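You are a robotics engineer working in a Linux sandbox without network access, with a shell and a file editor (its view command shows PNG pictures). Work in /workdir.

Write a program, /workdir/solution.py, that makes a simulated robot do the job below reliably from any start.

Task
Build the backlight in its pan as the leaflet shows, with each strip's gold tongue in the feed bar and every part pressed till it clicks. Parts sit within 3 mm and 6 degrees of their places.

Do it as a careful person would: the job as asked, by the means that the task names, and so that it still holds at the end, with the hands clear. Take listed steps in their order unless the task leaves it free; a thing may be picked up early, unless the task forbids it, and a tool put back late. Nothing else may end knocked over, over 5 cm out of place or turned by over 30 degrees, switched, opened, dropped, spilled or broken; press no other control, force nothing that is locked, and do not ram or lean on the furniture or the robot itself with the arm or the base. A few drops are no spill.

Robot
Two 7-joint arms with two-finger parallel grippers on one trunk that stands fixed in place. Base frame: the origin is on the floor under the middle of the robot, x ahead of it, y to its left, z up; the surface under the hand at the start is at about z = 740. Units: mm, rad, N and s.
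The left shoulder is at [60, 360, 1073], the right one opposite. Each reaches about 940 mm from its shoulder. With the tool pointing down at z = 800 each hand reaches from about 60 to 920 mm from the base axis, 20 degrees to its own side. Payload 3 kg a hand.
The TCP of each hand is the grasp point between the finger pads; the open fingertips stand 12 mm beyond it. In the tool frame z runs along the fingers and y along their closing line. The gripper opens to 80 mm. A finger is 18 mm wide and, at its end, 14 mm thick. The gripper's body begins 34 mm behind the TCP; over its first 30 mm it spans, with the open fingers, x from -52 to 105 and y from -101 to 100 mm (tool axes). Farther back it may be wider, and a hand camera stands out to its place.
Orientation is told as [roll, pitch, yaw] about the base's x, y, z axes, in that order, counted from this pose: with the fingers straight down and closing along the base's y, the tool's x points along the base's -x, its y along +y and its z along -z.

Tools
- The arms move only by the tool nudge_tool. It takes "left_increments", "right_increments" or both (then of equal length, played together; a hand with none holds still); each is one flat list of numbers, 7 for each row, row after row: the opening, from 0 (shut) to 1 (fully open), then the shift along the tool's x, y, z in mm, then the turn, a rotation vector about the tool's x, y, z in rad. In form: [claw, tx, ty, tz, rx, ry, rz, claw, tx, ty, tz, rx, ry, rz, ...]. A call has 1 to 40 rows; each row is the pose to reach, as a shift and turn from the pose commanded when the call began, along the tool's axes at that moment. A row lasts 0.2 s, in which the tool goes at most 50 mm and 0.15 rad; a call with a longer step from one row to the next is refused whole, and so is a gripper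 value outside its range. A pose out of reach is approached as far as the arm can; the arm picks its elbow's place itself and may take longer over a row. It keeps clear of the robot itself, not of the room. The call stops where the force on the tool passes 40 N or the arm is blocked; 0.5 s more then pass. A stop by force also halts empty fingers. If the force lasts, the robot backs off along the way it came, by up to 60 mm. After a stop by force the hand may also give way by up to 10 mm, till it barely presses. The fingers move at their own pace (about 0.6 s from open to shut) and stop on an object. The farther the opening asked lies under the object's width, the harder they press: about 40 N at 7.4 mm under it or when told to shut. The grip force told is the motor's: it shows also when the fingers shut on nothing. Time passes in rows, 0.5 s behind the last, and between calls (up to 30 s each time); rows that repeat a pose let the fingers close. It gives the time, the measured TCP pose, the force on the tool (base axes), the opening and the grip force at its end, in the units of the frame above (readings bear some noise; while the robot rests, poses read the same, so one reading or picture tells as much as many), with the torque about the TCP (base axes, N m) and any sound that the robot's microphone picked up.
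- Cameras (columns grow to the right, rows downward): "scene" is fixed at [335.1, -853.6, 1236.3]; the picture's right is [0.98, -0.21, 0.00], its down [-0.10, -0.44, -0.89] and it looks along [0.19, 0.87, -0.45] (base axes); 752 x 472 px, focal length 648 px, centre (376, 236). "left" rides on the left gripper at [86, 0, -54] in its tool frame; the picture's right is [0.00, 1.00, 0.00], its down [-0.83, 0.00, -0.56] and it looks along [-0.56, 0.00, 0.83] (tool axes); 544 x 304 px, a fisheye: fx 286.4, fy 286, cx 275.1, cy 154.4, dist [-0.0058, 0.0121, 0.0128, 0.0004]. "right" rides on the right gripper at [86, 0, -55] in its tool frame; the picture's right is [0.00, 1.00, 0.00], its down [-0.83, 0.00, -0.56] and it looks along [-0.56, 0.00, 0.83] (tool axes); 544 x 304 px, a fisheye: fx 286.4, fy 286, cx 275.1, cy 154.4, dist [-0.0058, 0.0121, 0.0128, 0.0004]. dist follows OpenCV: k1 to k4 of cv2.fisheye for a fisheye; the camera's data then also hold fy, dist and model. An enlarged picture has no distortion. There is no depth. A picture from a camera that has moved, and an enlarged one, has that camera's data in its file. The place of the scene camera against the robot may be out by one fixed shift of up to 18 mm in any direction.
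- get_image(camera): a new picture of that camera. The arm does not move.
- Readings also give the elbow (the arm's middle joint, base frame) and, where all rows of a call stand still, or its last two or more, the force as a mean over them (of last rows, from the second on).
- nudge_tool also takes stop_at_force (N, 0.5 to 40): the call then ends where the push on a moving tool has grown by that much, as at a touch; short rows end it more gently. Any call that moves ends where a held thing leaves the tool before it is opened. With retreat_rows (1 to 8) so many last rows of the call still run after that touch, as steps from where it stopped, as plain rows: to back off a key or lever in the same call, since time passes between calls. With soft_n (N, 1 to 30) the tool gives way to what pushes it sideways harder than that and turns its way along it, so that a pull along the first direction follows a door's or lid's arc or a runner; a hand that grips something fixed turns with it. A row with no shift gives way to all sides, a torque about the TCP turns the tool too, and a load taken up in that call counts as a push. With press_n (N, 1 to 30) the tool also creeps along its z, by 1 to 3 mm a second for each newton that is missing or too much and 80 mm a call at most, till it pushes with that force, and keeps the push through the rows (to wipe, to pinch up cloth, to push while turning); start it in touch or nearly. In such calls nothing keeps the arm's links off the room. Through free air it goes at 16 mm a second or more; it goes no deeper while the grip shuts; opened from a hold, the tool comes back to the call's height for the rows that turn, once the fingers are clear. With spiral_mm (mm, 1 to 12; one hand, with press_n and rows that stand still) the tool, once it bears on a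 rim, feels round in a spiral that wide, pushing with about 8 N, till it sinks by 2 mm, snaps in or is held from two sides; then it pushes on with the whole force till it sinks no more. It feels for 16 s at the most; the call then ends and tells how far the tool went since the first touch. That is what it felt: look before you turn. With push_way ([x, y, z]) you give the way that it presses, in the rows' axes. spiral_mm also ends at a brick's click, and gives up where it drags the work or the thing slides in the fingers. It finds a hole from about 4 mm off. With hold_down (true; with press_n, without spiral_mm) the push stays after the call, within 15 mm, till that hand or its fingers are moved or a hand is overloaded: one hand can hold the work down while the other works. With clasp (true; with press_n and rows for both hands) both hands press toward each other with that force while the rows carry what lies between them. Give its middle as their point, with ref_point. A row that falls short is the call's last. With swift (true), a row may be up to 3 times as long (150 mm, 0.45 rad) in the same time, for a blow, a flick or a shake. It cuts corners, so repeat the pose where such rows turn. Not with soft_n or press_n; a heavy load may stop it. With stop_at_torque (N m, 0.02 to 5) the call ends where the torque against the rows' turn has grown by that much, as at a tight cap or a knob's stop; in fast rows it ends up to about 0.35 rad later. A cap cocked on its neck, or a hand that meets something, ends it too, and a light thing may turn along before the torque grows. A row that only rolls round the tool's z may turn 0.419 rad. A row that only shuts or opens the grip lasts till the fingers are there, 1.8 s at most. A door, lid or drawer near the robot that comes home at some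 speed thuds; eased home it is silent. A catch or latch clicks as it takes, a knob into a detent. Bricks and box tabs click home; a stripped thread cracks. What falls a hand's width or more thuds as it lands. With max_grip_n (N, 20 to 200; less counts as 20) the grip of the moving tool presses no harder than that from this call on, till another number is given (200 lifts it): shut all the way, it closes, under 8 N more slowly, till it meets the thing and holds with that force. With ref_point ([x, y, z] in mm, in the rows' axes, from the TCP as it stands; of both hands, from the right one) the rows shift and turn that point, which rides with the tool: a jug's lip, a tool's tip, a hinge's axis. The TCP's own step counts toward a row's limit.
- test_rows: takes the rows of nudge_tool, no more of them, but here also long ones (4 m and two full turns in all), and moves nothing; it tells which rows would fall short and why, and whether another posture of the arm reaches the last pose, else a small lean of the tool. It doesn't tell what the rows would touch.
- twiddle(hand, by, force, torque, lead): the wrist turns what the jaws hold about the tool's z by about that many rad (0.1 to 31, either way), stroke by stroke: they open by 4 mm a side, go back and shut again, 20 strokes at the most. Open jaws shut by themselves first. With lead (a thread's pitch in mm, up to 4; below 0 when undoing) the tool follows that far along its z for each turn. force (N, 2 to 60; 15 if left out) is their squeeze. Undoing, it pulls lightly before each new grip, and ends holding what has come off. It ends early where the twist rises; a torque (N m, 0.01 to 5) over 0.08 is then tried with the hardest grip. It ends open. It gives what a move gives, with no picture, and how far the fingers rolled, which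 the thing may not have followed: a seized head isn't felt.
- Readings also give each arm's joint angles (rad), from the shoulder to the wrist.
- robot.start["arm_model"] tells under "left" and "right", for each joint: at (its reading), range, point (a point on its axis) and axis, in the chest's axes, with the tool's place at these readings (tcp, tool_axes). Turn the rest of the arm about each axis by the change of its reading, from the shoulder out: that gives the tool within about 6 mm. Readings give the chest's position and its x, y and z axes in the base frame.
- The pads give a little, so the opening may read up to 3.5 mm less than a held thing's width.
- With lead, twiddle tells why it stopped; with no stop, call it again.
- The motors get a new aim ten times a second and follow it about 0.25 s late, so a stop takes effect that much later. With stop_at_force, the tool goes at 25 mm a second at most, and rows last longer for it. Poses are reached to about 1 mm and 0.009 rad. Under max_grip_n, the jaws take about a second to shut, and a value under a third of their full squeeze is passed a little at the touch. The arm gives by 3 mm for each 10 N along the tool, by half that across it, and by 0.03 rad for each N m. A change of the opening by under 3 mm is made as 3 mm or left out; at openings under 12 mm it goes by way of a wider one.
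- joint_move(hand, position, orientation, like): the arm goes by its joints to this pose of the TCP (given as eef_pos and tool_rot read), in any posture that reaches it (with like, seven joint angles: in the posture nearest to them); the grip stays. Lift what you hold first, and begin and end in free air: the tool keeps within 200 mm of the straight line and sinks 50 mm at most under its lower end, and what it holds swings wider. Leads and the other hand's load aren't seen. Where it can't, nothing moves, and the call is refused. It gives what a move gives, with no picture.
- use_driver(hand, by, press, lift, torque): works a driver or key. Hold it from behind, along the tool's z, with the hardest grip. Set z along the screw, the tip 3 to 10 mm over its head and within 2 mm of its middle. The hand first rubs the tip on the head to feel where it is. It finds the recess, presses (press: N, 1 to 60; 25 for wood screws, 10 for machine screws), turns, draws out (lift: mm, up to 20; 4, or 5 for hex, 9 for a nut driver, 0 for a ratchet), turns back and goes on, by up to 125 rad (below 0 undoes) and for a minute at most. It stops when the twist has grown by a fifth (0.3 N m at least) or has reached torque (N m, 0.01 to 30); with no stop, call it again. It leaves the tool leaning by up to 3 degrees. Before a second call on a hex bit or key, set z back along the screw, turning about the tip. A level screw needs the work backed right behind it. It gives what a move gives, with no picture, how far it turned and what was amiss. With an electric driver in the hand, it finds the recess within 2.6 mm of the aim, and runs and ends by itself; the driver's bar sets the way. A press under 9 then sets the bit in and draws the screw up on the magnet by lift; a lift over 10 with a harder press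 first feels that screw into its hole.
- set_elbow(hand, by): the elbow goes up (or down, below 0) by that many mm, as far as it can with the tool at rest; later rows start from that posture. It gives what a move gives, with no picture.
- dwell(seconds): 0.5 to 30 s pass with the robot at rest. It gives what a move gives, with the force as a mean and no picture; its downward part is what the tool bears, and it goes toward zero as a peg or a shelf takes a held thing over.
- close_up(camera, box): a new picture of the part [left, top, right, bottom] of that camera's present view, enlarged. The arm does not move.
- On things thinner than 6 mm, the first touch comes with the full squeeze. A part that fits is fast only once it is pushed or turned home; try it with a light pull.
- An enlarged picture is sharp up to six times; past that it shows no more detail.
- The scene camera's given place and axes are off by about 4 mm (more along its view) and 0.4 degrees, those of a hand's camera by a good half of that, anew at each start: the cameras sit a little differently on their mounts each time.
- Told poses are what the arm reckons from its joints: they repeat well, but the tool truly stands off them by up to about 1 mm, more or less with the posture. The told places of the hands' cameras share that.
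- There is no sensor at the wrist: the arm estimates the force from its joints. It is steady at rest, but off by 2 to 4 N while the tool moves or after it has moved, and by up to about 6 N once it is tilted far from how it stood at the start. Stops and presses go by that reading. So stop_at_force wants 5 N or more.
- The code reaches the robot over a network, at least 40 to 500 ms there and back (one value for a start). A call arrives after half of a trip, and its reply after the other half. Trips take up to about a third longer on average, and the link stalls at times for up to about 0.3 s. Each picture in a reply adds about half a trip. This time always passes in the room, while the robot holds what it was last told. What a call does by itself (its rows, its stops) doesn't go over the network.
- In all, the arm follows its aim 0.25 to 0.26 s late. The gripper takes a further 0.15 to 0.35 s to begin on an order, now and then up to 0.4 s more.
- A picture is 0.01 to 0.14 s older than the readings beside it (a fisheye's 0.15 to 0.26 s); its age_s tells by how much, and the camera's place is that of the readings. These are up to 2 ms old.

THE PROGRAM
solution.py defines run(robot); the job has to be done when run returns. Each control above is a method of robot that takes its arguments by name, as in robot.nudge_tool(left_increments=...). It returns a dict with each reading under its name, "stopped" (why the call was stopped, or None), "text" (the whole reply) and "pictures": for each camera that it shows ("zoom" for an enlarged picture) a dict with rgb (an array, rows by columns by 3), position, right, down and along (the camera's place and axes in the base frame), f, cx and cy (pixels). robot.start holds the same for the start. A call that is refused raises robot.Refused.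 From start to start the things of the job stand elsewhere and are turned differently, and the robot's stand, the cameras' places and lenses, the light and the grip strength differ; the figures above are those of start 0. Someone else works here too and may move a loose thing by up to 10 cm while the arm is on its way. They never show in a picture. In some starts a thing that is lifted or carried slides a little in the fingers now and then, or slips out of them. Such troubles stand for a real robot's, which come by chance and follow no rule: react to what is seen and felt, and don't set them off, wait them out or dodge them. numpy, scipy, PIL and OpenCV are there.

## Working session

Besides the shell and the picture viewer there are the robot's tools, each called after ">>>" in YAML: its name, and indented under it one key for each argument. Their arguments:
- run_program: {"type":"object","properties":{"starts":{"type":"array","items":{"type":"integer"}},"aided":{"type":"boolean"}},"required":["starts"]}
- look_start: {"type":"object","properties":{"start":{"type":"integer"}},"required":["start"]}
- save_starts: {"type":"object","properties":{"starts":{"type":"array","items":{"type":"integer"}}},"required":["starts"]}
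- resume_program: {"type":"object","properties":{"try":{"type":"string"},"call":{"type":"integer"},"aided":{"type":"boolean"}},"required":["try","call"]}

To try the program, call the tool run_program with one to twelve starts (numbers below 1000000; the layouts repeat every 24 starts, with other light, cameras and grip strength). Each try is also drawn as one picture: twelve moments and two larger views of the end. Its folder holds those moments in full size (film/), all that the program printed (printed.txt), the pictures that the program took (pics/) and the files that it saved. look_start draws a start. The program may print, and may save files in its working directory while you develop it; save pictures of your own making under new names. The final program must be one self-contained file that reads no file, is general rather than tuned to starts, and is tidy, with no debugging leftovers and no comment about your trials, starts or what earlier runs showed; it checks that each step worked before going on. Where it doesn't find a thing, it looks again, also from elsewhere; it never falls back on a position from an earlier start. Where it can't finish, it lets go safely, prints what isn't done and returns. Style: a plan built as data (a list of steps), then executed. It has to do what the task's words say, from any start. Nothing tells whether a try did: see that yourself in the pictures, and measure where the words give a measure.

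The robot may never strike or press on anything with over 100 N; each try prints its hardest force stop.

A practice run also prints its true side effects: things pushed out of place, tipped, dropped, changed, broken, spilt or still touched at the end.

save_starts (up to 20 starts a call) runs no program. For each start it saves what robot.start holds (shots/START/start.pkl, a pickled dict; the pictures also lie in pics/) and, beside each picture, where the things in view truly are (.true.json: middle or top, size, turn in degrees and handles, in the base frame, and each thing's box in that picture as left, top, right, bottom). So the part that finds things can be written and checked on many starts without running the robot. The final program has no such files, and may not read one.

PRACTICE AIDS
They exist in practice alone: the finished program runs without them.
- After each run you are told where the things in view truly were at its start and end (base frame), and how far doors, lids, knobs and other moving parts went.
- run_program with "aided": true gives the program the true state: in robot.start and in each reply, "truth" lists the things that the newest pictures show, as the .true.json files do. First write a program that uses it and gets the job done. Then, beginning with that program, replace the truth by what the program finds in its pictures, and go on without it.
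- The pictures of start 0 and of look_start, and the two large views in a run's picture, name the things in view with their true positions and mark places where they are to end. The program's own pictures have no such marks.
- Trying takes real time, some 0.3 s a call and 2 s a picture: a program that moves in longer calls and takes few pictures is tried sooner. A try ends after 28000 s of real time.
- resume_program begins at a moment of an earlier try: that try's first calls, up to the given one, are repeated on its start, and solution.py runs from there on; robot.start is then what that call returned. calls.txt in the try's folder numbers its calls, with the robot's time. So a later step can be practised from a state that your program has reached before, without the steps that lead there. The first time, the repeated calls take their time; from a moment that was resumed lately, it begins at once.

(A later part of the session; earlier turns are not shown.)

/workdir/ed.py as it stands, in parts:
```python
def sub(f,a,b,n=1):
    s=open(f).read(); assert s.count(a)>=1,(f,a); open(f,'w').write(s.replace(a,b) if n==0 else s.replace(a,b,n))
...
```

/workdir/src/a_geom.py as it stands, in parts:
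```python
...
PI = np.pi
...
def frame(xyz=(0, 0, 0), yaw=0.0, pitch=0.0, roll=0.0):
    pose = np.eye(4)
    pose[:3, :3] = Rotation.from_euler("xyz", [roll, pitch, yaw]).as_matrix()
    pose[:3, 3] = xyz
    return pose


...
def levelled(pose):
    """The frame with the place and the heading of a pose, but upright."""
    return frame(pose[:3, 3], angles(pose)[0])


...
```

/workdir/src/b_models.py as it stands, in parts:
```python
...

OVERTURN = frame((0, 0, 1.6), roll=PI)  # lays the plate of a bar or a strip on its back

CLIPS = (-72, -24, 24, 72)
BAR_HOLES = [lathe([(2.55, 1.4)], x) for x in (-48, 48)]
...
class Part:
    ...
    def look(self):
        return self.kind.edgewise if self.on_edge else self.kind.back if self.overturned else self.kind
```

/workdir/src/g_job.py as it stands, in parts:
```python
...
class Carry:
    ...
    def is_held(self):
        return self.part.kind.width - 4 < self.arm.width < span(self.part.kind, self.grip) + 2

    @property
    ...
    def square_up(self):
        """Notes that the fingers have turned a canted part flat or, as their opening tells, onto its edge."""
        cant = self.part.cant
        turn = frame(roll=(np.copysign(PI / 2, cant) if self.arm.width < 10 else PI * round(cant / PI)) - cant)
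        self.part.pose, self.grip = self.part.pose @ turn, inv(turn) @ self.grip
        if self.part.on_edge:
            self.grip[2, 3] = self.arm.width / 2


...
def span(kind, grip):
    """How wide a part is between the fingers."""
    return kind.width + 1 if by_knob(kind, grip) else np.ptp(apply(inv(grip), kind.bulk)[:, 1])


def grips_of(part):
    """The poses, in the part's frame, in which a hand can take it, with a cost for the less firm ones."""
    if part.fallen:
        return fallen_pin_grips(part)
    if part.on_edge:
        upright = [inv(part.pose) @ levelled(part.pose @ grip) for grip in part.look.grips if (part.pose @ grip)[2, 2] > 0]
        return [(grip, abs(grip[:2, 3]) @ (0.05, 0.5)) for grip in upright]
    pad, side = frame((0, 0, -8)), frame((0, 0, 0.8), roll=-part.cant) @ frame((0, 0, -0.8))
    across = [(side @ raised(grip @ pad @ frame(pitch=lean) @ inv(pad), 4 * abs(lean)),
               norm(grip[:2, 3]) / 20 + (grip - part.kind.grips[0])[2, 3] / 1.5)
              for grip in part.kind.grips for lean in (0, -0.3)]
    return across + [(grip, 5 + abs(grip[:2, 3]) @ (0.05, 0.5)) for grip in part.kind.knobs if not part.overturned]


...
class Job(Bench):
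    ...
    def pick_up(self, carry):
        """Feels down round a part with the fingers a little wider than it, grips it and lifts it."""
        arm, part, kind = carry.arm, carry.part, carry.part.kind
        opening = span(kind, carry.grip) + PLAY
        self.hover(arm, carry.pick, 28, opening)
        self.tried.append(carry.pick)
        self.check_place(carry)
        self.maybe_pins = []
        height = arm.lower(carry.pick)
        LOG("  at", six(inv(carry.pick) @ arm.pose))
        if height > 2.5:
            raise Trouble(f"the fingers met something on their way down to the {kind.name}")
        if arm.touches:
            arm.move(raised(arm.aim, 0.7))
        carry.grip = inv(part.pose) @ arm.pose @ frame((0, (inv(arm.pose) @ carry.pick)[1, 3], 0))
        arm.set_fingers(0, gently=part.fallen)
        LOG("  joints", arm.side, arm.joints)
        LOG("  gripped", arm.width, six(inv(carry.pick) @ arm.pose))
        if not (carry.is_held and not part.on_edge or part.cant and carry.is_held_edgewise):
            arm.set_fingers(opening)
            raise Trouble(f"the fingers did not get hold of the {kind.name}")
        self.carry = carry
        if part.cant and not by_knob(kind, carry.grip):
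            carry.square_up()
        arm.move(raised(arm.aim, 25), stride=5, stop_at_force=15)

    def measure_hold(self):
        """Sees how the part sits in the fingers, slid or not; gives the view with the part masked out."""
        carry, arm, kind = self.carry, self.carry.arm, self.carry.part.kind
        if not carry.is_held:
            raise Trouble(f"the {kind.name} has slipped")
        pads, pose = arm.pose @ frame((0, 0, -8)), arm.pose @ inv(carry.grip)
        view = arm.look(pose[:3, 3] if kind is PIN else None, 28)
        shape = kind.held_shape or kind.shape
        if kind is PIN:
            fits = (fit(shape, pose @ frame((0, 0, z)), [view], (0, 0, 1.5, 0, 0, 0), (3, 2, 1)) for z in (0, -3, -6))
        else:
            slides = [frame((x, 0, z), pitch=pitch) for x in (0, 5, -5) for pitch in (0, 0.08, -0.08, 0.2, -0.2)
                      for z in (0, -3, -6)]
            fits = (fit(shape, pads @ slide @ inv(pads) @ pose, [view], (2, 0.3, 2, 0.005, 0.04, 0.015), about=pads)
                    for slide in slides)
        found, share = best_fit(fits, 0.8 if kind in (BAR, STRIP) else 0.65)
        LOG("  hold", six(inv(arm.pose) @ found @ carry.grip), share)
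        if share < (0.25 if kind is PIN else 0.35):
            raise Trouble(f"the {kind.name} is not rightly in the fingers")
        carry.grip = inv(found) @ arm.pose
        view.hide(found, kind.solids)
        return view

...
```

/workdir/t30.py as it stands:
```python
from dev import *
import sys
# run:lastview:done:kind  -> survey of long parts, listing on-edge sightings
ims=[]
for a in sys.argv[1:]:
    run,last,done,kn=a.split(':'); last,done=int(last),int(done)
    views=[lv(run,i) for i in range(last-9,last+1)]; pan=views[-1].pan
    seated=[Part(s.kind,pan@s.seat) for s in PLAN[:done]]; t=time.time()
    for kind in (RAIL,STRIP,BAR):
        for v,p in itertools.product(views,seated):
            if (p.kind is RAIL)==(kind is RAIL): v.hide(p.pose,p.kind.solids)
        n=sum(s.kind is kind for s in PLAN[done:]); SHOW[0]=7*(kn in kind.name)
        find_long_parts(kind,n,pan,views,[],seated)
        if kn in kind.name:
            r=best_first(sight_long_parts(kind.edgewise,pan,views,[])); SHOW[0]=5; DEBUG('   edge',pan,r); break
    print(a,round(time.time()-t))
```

```bash
cd /workdir && cat > p5.py <<'E'
from ed import *
sub(J,'''        return self.part.kind.width - 4 < self.arm.width < span(self.part.kind, self.grip) + 2
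''','''        """Whether the fingers stand as wide as the part is; they may have turned a canted one onto its edge."""
        part, kind = self.part, self.part.kind
        widest = EDGEWISE_WIDTH if part.on_edge else max(span(kind, self.grip), kind.width) + 2
        return self.arm.holds and (0 if part.cant else kind.width - 4) < self.arm.width < widest
''')
sub(J,'''        cant = self.part.cant
        turn = frame(roll=(np.copysign(PI / 2, cant) if self.arm.width < 10 else PI * round(cant / PI)) - cant)
''','''        cant, on_edge = self.part.cant, self.arm.width < EDGEWISE_WIDTH
        turn = frame(roll=(np.copysign(PI / 2, cant) if on_edge else PI * round(cant / PI)) - cant)
''')
sub(J,"if not (carry.is_held and not part.on_edge or part.cant and carry.is_held_edgewise):","if not carry.is_held:")
sub(J,'''        upright = [inv(part.pose) @ levelled(part.pose @ grip) for grip in part.look.grips if (part.pose @ grip)[2, 2] > 0]
        return [(grip, abs(grip[:2, 3]) @ (0.05, 0.5)) for grip in upright]
''','''        return [(inv(part.pose) @ levelled(part.pose @ grip), abs(grip[:2, 3]) @ (0.05, 0.5))
                for grip in part.look.grips if (part.pose @ grip)[2, 2] > 0]
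''')
sub(M,'''OVERTURN = frame((0, 0, 1.6), roll=PI)  # lays the plate of a bar or a strip on its back
''','''OVERTURN = frame((0, 0, 1.6), roll=PI)  # lays the plate of a bar or a strip on its back
EDGEWISE_WIDTH = 10  # the fingers shut farther than this on a bar or a strip that stands on its edge
''')
E
python p5.py && ./final.sh && export OMP_NUM_THREADS=1 OPENBLAS_NUM_THREADS=1 && ./build.sh && python t30.py 042_6:42:0:bar 042_8:31:0:bar; cat src/c_view.py src/d_find.py
```

```text
unused set()
1669 lines
feed bar [-123 114 18] [90 -5 -102] 0.63
   edge [-123 114 18] [90 -5 -102] 0.70 | [-126 114 16] [91 -5 -81] 0.60
042_6:42:0:bar 58
feed bar [4 4 23] [106 0 -102] 0.59
   edge [4 4 23] [106 0 -102] 0.66 | [17 -43 20] [105 0 -96] 0.51 | [-130 0 32] [88 0 -107] 0.37 | [15 -26 21] [115 -11 -104] 0.17
042_8:31:0:bar 74
# ---------------------------------------------------------------- pictures and outline fitting

class View:
    """An enlarged picture of a hand's camera, with the hand's pose at the time."""

    def __init__(self, picture, hand_pose, mount, opening, gain):
        self.rgb = picture["rgb"].astype(np.float32) * np.float32(gain)
        self.f = picture["f"]
        self.centre = np.array([picture["cx"], picture["cy"]]) - 0.5
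        self.hand_pose, self.opening = hand_pose, opening
        self.camera = hand_pose @ mount
        self.clear = np.zeros(self.rgb.shape[:2], np.uint8)
        self.clear[3:-3, 3:-3] = 1
        self.hide(hand_pose, [box(*b) for b in gripper_boxes(opening)[:6]])

    def pixels(self, local):
        """Pixels of points given in the camera's frame."""
        return self.centre + self.f * local[..., :2] / np.maximum(local[..., 2:], 1.0)

    def project(self, points):
        return self.pixels(apply(inv(self.camera), points))

    def hide(self, pose, solids):
        """Marks what these convex solids cover as not to be seen."""
        for solid in solids:
            grown = solid + np.sign(solid - solid.mean(0))
            hull = cv2.convexHull(np.clip(self.project(apply(pose, grown)), -3e4, 3e4).astype(np.int32))
            cv2.fillConvexPoly(self.clear, hull, 0)

    def shows(self, pixels):
        column = np.clip(np.rint(pixels[..., 0]), 0, self.clear.shape[1] - 1).astype(int)
        row = np.clip(np.rint(pixels[..., 1]), 0, self.clear.shape[0] - 1).astype(int)
        return self.clear[row, column] > 0

    def colours(self, pixels):
        return cv2.remap(self.rgb, pixels.astype(np.float32), None, cv2.INTER_LINEAR,
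                         borderMode=cv2.BORDER_REPLICATE)

    def chart(self, grid):
        """The colours at a grid of points, and which of the points are in sight."""
        pixels = self.project(grid)
        return self.colours(pixels), self.shows(pixels)


def outline(view, to_camera, patch):
    """Points on the visible outline of a patch, with their outward normals in the picture."""
    hulls = []
    for solid in patch.solids:
        local = apply(to_camera, solid)
        if local[:, 2].min() < 2:
            continue
        pixels = view.pixels(local)
        order = cv2.convexHull(pixels.astype(np.float32), returnPoints=False)[:, 0]
        order = np.r_[order, order[0]]
        sides = np.diff(pixels[order], axis=0)
        normals = sides[:, ::-1] * (1, -1) / (norm(sides, axis=1, keepdims=True) + 1e-9)
        hulls.append((solid[order], normals, (normals * pixels[order[:-1]]).sum(1)))
    points, outward = [np.zeros((0, 3))], [np.zeros((0, 2))]
    for corners, normals, _ in hulls:
        way = np.r_[0, np.cumsum(norm(np.diff(corners, axis=0), axis=1))]
        at = np.arange(patch.spacing / 2, way[-1], patch.spacing)
        points.append(np.column_stack([np.interp(at, way, c) for c in corners.T]))
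        outward.append(normals[np.searchsorted(way, at) - 1])
    points, outward = np.vstack(points), np.vstack(outward)
    pixels = view.pixels(apply(to_camera, points))
    keep = (view.shows(pixels) | patch.on_hand) & (patch.only(points) if patch.only else True)
    for _, normals, offsets in hulls:
        keep &= ((pixels + 0.3 * outward) @ normals.T - offsets).max(1) > 0
    return points[keep], outward[keep]


class Edges:
    """The edges that a picture has within `reach` mm of the outline of a shape."""

    def __init__(self, view, to_camera, shape, reach):
        lines = [outline(view, to_camera, patch) for patch in shape]
        self.view, self.cuts = view, np.cumsum([len(points) for points, _ in lines])[:-1]
        self.points, self.normals = (np.vstack(column) for column in zip(*lines))
        local = apply(to_camera, self.points)
        scale = view.f / local[:, 2]
        self.noise = np.hypot(0.3, 0.08 * scale)
        self.found, self.weight = view.pixels(local), np.zeros(len(local))
        if not len(local):
            return
        ticks = np.arange(-24, 25)
        step = np.maximum(reach * scale / 20, 0.4)
        colours = view.colours(self.found[:, None] + (step[:, None] * ticks)[..., None] * self.normals[:, None])
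        fall = -ndimage.gaussian_filter1d(colours, 1.5, axis=1, order=1)
        contrast = np.vstack([patch.cue(part) for patch, part in zip(shape, np.split(fall, self.cuts))])
        span = np.maximum(reach * scale, 1.6) / step
        inner = contrast[:, 1:-1]
        peaks = (inner >= contrast[:, :-2]) & (inner > contrast[:, 2:]) & (abs(ticks[1:-1]) <= span[:, None])
        merit = np.where(peaks, inner * (1 - 0.5 * (ticks[1:-1] / span[:, None]) ** 2), 0)
        rows, best = np.arange(len(local)), merit.argmax(1) + 1
        before, peak, after = (contrast[rows, best + k] for k in (-1, 0, 1))
        between = np.clip(0.5 * (after - before) / np.maximum(2 * peak - before - after, 1e-6), -0.5, 0.5)
        self.found = self.found + (step * (ticks[best] + between))[:, None] * self.normals
        strength = peak / (colours[rows, best].mean(1) + 25)
        self.weight = np.clip(strength / 0.012 - 0.5, 0, 1) * (merit.max(1) > 0)

    def misses(self, to_camera):
        """How far the outline lies from the edges, in units of their noise."""
        return ((self.view.pixels(apply(to_camera, self.points)) - self.found) * self.normals).sum(1) / self.noise

    def hits(self, to_camera):
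        """For each patch, which points of its outline have an edge on them."""
        return np.split((self.weight > 0.3) & (abs(self.misses(to_camera)) < 3), self.cuts)


SWELL = 0.5  # pixels by which blur and glare make a patch look larger or smaller


def adjust(sightings, spread, reaches):
    """Finds the small parameters that lay outlines on edges.

    `sightings(x)` lists (view, pose in the camera's frame, shape); `spread` is how large each
    parameter is expected to be. Gives the parameters and the share of the outlines that lies on edges.
    """
    spread = np.array(spread, float)
    x = np.zeros(len(spread))
    for reach in reaches:
        edges = [Edges(*sighting, reach) for sighting in sightings(x * spread)]
        weight = np.hstack([e.weight for e in edges])

        def misses(at):
            return np.hstack([e.misses(s[1]) for e, s in zip(edges, sightings(at * spread))])

        miss = misses(x)
        slope = np.column_stack([(misses(x + 1e-3 * unit) - miss) / 1e-3 for unit in np.eye(len(x))])
        swell = block_diag(*(part[:, None] for e in edges for part in np.split(SWELL / e.noise, e.cuts)))
        slope, start = np.hstack([slope, swell]), np.r_[x, np.zeros(swell.shape[1])]
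        change = np.zeros(len(start))
        for tolerance in np.geomspace(max(6 * reach, 2), max(reach, 1.5), 8):
            trust = 0.1 * weight / (1 + ((miss + slope @ change) / tolerance) ** 2) ** 2
            weighted = slope.T * trust
            change = -np.linalg.solve(weighted @ slope + np.eye(len(start)), weighted @ miss + start)
        x = x + change[:len(x)]
    tally = {}
    for edge, (_, pose, shape) in zip(edges, sightings(x * spread)):
        for patch, hits in zip(shape, edge.hits(pose)):
            tally.setdefault(patch, []).extend(hits)
    return x * spread, np.mean([np.mean(hits) for hits in tally.values() if len(hits) >= 10] or [0])


def fit(shape, pose, views, spread, reaches=(3, 2, 1, 0.6), about=None):
    """Refines the pose of a shape; gives it with the share of its outline that lies on edges.

    `spread` holds the expected shifts and turns, in the frame `about` or else in the shape's own.
    """
    about = pose if about is None else about
    starts, rest = [inv(view.camera) @ about for view in views], inv(about) @ pose
    x, share = adjust(lambda x: [(v, s @ twist(x) @ rest, shape) for v, s in zip(views, starts)], spread, reaches)
    return about @ twist(x) @ rest, share


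# ---------------------------------------------------------------- finding things

def level(pose, xs, ys, z, step):
    """A grid of points at one height of a frame."""
    x, y = np.meshgrid(np.arange(*xs, step), np.arange(*ys, step), indexing="ij")
    return apply(pose, np.dstack([x, y, np.full(x.shape, z)]))


def chart(views, grid, feature):
    """A feature of colour over a grid; near and steep views count most."""
    total, weights = 0, 0
    for view in views:
        colours, seen = view.chart(grid)
        rays = view.camera[:3, 3] - grid
        weight = seen * (100 * rays[..., 2] / (rays ** 2).sum(-1)) ** 2 * rays[..., 2] ** 4 / (rays ** 2).sum(-1) ** 2
        total, weights = total + weight * feature(colours), weights + weight
    values = total / np.maximum(weights, 1e-12)
    return np.where(weights > 0, values, np.median(values[weights > 0]) if weights.any() else 0).astype(np.float32)


@functools.cache
def kernel(pattern, turn, step):
    half = int(230 / step)
    x, y = np.mgrid[-half:half + 1, -half:half + 1] * step
    marks = pattern(x * np.cos(turn) + y * np.sin(turn), y * np.cos(turn) - x * np.sin(turn))
    spare = half - abs(np.argwhere(marks) - half).max(0)
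    marks = marks[spare[0]:len(marks) - spare[0], spare[1]:len(marks) - spare[1]]
    return np.float32((marks > 0) / (marks > 0).sum() - (marks < 0) / (marks < 0).sum())


def spot(view, grid, feature, pattern, turns, least, count=1):
    """Poses on a grid at which a pattern, positive inside and negative round about, best matches a view."""
    values = chart([view], grid, feature)
    along = grid[1, 0] - grid[0, 0]
    scores = np.array([cv2.filter2D(values, -1, kernel(pattern, turn, round(norm(along), 2)),
                                    borderType=cv2.BORDER_REPLICATE) for turn in turns])
    poses = []
    while len(poses) < count and scores.max() > least:
        turn, *cell = np.unravel_index(scores.argmax(), scores.shape)
        poses.append(frame(grid[tuple(cell)], np.arctan2(along[1], along[0]) + turns[turn]))
        in_line = (abs(apply(inv(poses[-1]), grid)) < (150, 14, 1)).all(-1)
        scores[(abs(np.sin(turns - turns[turn])) < 0.25)[:, None, None] & in_line] = least
    return poses


def best_views(views, points, count=2):
    """The views that show most of the points, from near and from above."""
    def merit(view):
        ray = view.camera[:3, 3] - points.mean(0)
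        return view.shows(view.project(points)).mean() ** 3 * ray[2] ** 2 / norm(ray) ** 3

    ranked = sorted(views, key=merit, reverse=True)
    return [view for view in ranked[:count] if merit(view) >= 0.4 * merit(ranked[0])]


def find_pan(view):
    """The rough pose of the pan: a grey oblong with green mat all round it."""
    def pattern(u, v):
        return 1 * within(u, v, (-98, 98), (-153, 153)) + within(u, v, (-110, 110), (-165, 165)) \
            - within(u, v, (-135, 135), (-183, 183))

    grid = level(np.eye(4), (250, 950), (-500, 500), MAT_HEIGHT + 13, 4)
    poses = spot(view, grid, greyness, pattern, np.linspace(-0.5, 0.5, 21), 0.45)
    return next((raised(pose, -13) for pose in poses), None)


def find_sockets(view, pan):
    """The pose of the pan from its five sockets, near a rough pose."""
    def pattern(u, v):
        radius = np.min([np.hypot(u - x, v - y) for x, y, _ in SOCKETS], 0)
        return 1 * ((radius > 4) & (radius < 7)) - (radius < 2.8)

    grid = level(pan, (-100, 100), (-130, 130), 12, 0.7)
    poses = spot(view, grid, paleness, pattern, np.linspace(-0.12, 0.12, 21), 0.25)
    return next((raised(pose, -12) for pose in poses), None)


def calibration(views, mount, pan):
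    """The camera's pose on the hand and the pan's pose that agree with the pads and sockets as seen."""
    fingers = copy.copy(views[0])
    fingers.rgb = np.max([view.rgb for view in views], 0)
    pads, sockets = pad_shape(fingers.opening), socket_shape(SOCKETS)
    x, _ = adjust(lambda x: [(fingers, inv(mount @ frame(x)), pads)], (3, 3, 3), (6, 4, 2, 1))
    mount = mount @ frame(x)
    views[1].camera = views[1].hand_pose @ mount
    pan = find_sockets(views[1], pan)
    if pan is None:
        return None

    def sightings(x):
        to_camera = inv(mount @ twist(x[:6]))
        return [(view, to_camera @ inv(view.hand_pose) @ pan @ twist(x[6:]), sockets) for view in views] \
            + [(fingers, to_camera, pads)]

    x, share = adjust(sightings, (2, 2, 2, 0.002, 0.002, 0.002, 3, 3, 3, 0, 0, 0.02), (2.5, 2, 1, 0.6, 0.6))
    LOG("calibrated", x, share, (pan @ twist(x[6:]))[:3, 3])
    return (mount @ twist(x[:6]), pan @ twist(x[6:])) if share > 0.5 else None


def best_first(results):
    return sorted(results, key=lambda result: -result[1])


def best_fit(fits, enough=0.8):
    """The first of the fits that is good enough, or else the best."""
    tried = []
    for pose, share in fits:
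        if share > enough:
            return pose, share
        tried.append((pose, share))
    return best_first(tried)[0]


def fit_lying(kind, *terms):
    """Fits a part that may lie on its underside or on its side."""
    return best_fit(fit(shape, *terms) for shape in (kind.shape, kind.side_shape) if shape)


def apart(parts, taken):
    """Those of the parts, taken in turn, that are not just further sightings of another."""
    kept = []
    for part in parts:
        gaps = [cKDTree(other.bulk[:, :2]).query(part.bulk[:, :2])[0] for other in taken + kept
                if part.kind in (other.kind, PIN)]
        if all(np.median(gap) > 5 for gap in gaps):
            kept.append(part)
    return kept


def sight_long_parts(kind, pan, views, known):
    """Yields poses of bars, strips or rails with their shares, first near the known poses and then anywhere."""
    def in_one_view(view, guess):
        sight = facing(guess[:3, 3], view.camera[:3, 3])
        pose, _ = fit(kind.shape, guess, [view], (5, 5, 12, 0.015, 0.015, 0.015), (10, 7, 5, 3), sight)
        return fit(kind.shape, pose, [view], (3, 3, 4, 0.06, 0.08, 0.02), (4, 2.5, 1), levelled(pose))

    def in_all_views(pose):
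        chosen = best_views(views, apply(pose, kind.bulk), 3)
        pose, share = fit_lying(kind, pose, chosen, (3, 3, 5, 0.08, 0.04, 0.01), (4, 3, 2, 1.5, 0.8), levelled(pose))
        if pose[2, 3] > pan[2, 3] + 2.5:
            return pose, share
        return fit_lying(kind, frame((*pose[:2, 3], pan[2, 3]), angles(pose)[0]), chosen, (2, 2, 0, 0, 0, 0.01))

    for pose, share in map(in_all_views, known):
        yield pose, share + 0.08
    top, middle = kind.shape[0].solids[0][:, 2].max(), kind.solids[0][:, 0].mean()
    starts = [frame((middle + x, 0, -top), yaw, roll=roll) @ frame((-middle, 0, 0))
              for roll in kind.rolls for x in (0, 15, -15) for yaw in ((0,) if PI in kind.turns else (0, PI))]
    guesses = [(rank, view, guess) for view in views for rank, guess in enumerate(
        spot(view, mat_level(pan, 16, 2), kind.feature, kind.pattern, np.arange(60) * PI / 60, 0.2, 5))]
    for _, view, guess in sorted(guesses, key=lambda entry: entry[0]):
        place = apply(inv(pan), guess[:3, 3])
        if MAT_X[0] < place[0] < MAT_X[1] - 20 and view.shows(view.project(apply(guess, kind.bulk))).mean() > 0.5:
            pose, share = best_fit(in_one_view(view, guess @ start) for start in starts)
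            if share > 0.45:
                ray = view.camera[:3, 3] - pose[:3, 3]
                yield best_fit(in_all_views(shifted(pose, rise * ray / ray[2])) for rise in (0, 7, -7))


def find_long_parts(kind, count, pan, views, known, taken):
    """Up to `count` parts of a kind, either way up, the best match first; clear ones are masked out of the views."""
    def shows_face(pose):
        if kind.face is None:
            return chart(views, level(pose, (-80, 80), (-3, 4), 9, 3), kind.feature).mean() > 0.5
        chosen = best_views(views, apply(pose, kind.bulk), 3)
        return fit([kind.face], pose, chosen, (1, 1, 1, 0, 0, 0), (1.5, 0.8))[1] > 0.5

    def sightings():
        for pose, share in sight_long_parts(kind, pan, views, known):
            yield pose, share * shows_face(pose)
        for pose, share in sight_long_parts(kind.back, pan, views, []) if kind.back else ():
            yield pose @ OVERTURN, 0.9 * share * (not shows_face(pose))
        for pose, share in sight_long_parts(kind.edgewise, pan, views, []) if kind.edgewise else ():
            yield pose, 0.9 * share * Part(kind, pose).on_edge

    found = []
    for pose, share in sightings() if count else ():
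        local = inv(pan) @ pose
        places = apply(local, kind.bulk)
        highest = 33 if in_pan(places).any() else 23 if abs(local[1, 3]) < MAT_Y[1] - 7 else 2
        is_far_wall = kind is RAIL and places[:, 0].min() > 60 and abs(local[1, 3]) < 120  # dark on its inner side
        if share < 0.55 or local[2, 3] - 7 * abs(local[2, 1]) > highest or is_far_wall:
            continue
        found.append((pose, share))
        if share > 0.82:
            for view in views:
                view.hide(pose, kind.solids)
            if sum(share > 0.82 for _, share in found) == count:
                break
    DEBUG(kind.name, pan, found)
    return apart([Part(kind, pose) for pose, _ in best_first(found)], taken)[:count]


def mat_level(pan, height, step):
    return level(pan, (TABLE_EDGE - 20, MAT_X[1] + 90), (MAT_Y[0] - 30, MAT_Y[1] + 30), height, step)


def blobs(views, grid, feature, least, count):
    """Places of a 1.5 mm grid where a spot of a pin's size stands out, with how much it does."""
    values = chart(views, grid, feature)
    smooth = ndimage.gaussian_filter(values, 1)
    around = [ndimage.shift(smooth, (9.5 * np.cos(a), 9.5 * np.sin(a)), order=0, mode="nearest") for a in ROUND[::2]]
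    scores = ndimage.gaussian_filter(values, 2.2) - np.sort(around, 0)[-2]
    summits = (scores == ndimage.maximum_filter(scores, 11)) & (scores > least)
    return best_first(zip(grid[summits], scores[summits]))[:count]


def find_pins(pan, views):
    """Likely places of pins, the likeliest first; each is taken to stand until it is seen from near."""
    found = [blob for height in (12, 5, 6 - MAT_THICKNESS)
             for blob in blobs(views, mat_level(pan, height, 1.5)[:-60], paleness, 0.1, 25)]
    DEBUG("pin", pan, [(frame(p), s) for p, s in found])
    return [Part(PIN, frame(place) @ inv(PIN_MIDDLE)) for place, _ in best_first(found)]


def read_pin(pan, place, views):
    """How a pin stands or lies, from near views of which the first looks straight down on it."""
    def trial(middle, tilt, spread):
        guess = middle @ frame(pitch=tilt) @ inv(PIN_MIDDLE)
        pose, _ = fit(PIN.shape, guess, views, spread, (5, 4, 3, 2, 1), middle)
        return pose, np.mean([fit(PIN.shape, pose, [view], (1, 1, 1, 0, 0, 0), (1, 0.6))[1] for view in views])

    near = blobs(views[:1], level(frame(place), (-24, 24), (-24, 24), 0, 1.5), paleness, 0.05, 3)
    if not near:
        return None
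    place = apply(inv(pan), min(near, key=lambda blob: norm(blob[0] - place) - 30 * blob[1])[0])
    floor = pan @ frame((*place[:2], ground(place)))
    fits = [trial(raised(floor, height) @ PIN_MIDDLE, 0, (3, 3, 1, 0, 0, 0)) for height in (0, HOLDER_TOP - STEM)]
    if best_first(fits)[0][1] < 0.85:
        fits += [trial(floor @ frame((0, 0, height), yaw), tilt, (3, 3, 0, 0, 0, 0.3))
                 for tilt, height in PIN_RESTS for yaw in ROUND[::2]]
    if best_first(fits)[0][1] < 0.75:
        fits += [trial(floor @ frame((0, 0, height), yaw), tilt, (3, 3, 4, 0, 0.2, 0.3))
                 for tilt in (1.2, 2) for height in (9, 16) for yaw in ROUND[::3]]
    DEBUG("read_pin", pan, fits)
    pose, share = best_first(fits)[0]
    x, y, z = pose[:3, 2]
    LOG("  pin", apply(inv(pan), (pose @ PIN_MIDDLE)[:3, 3]), pose[:3, 2], share)
    if share < 0.66:
        return None
    return frame(pose[:3, 3]) if is_upright(pose) else frame(pose[:3, 3], np.arctan2(y, x), np.arccos(z))


def find_clutter(pan, views):
    """Points that fill the coloured things beside the mat: slim ones count as tall, wide ones as low."""
    grid = level(pan, (TABLE_EDGE, 200), (-440, 440), 5 - MAT_THICKNESS, 6)
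    beside = abs(apply(inv(pan), grid)[..., 1]) > MAT_Y[1] + 6
    charts = [view.chart(grid) for view in views]
    coloured = np.all([(saturation(colours) > 0.2) | ~seen for colours, seen in charts], 0)
    labels, count = ndimage.label(coloured & beside & np.any([seen for _, seen in charts], 0))
    feet = [grid[labels == label] for label in range(1, count + 1)]
    return np.vstack([np.zeros((0, 3))] + [foot + (0, 0, z) for foot in feet if len(foot) > 2
                                           for z in (np.arange(15, 110, 15) if len(foot) < 90 else (35,))])


def finger_gain(view):
    """The colour balance that makes the white fingers and black pads of the open hand grey."""
    colours, _ = view.chart(apply(view.hand_pose, np.stack(
        [block((-9, -9), sorted((s * 42, s * 52)), (-8, 4), 1) for s in (1, -1)])))
    return colours.mean() / colours.mean((0, 1))
```

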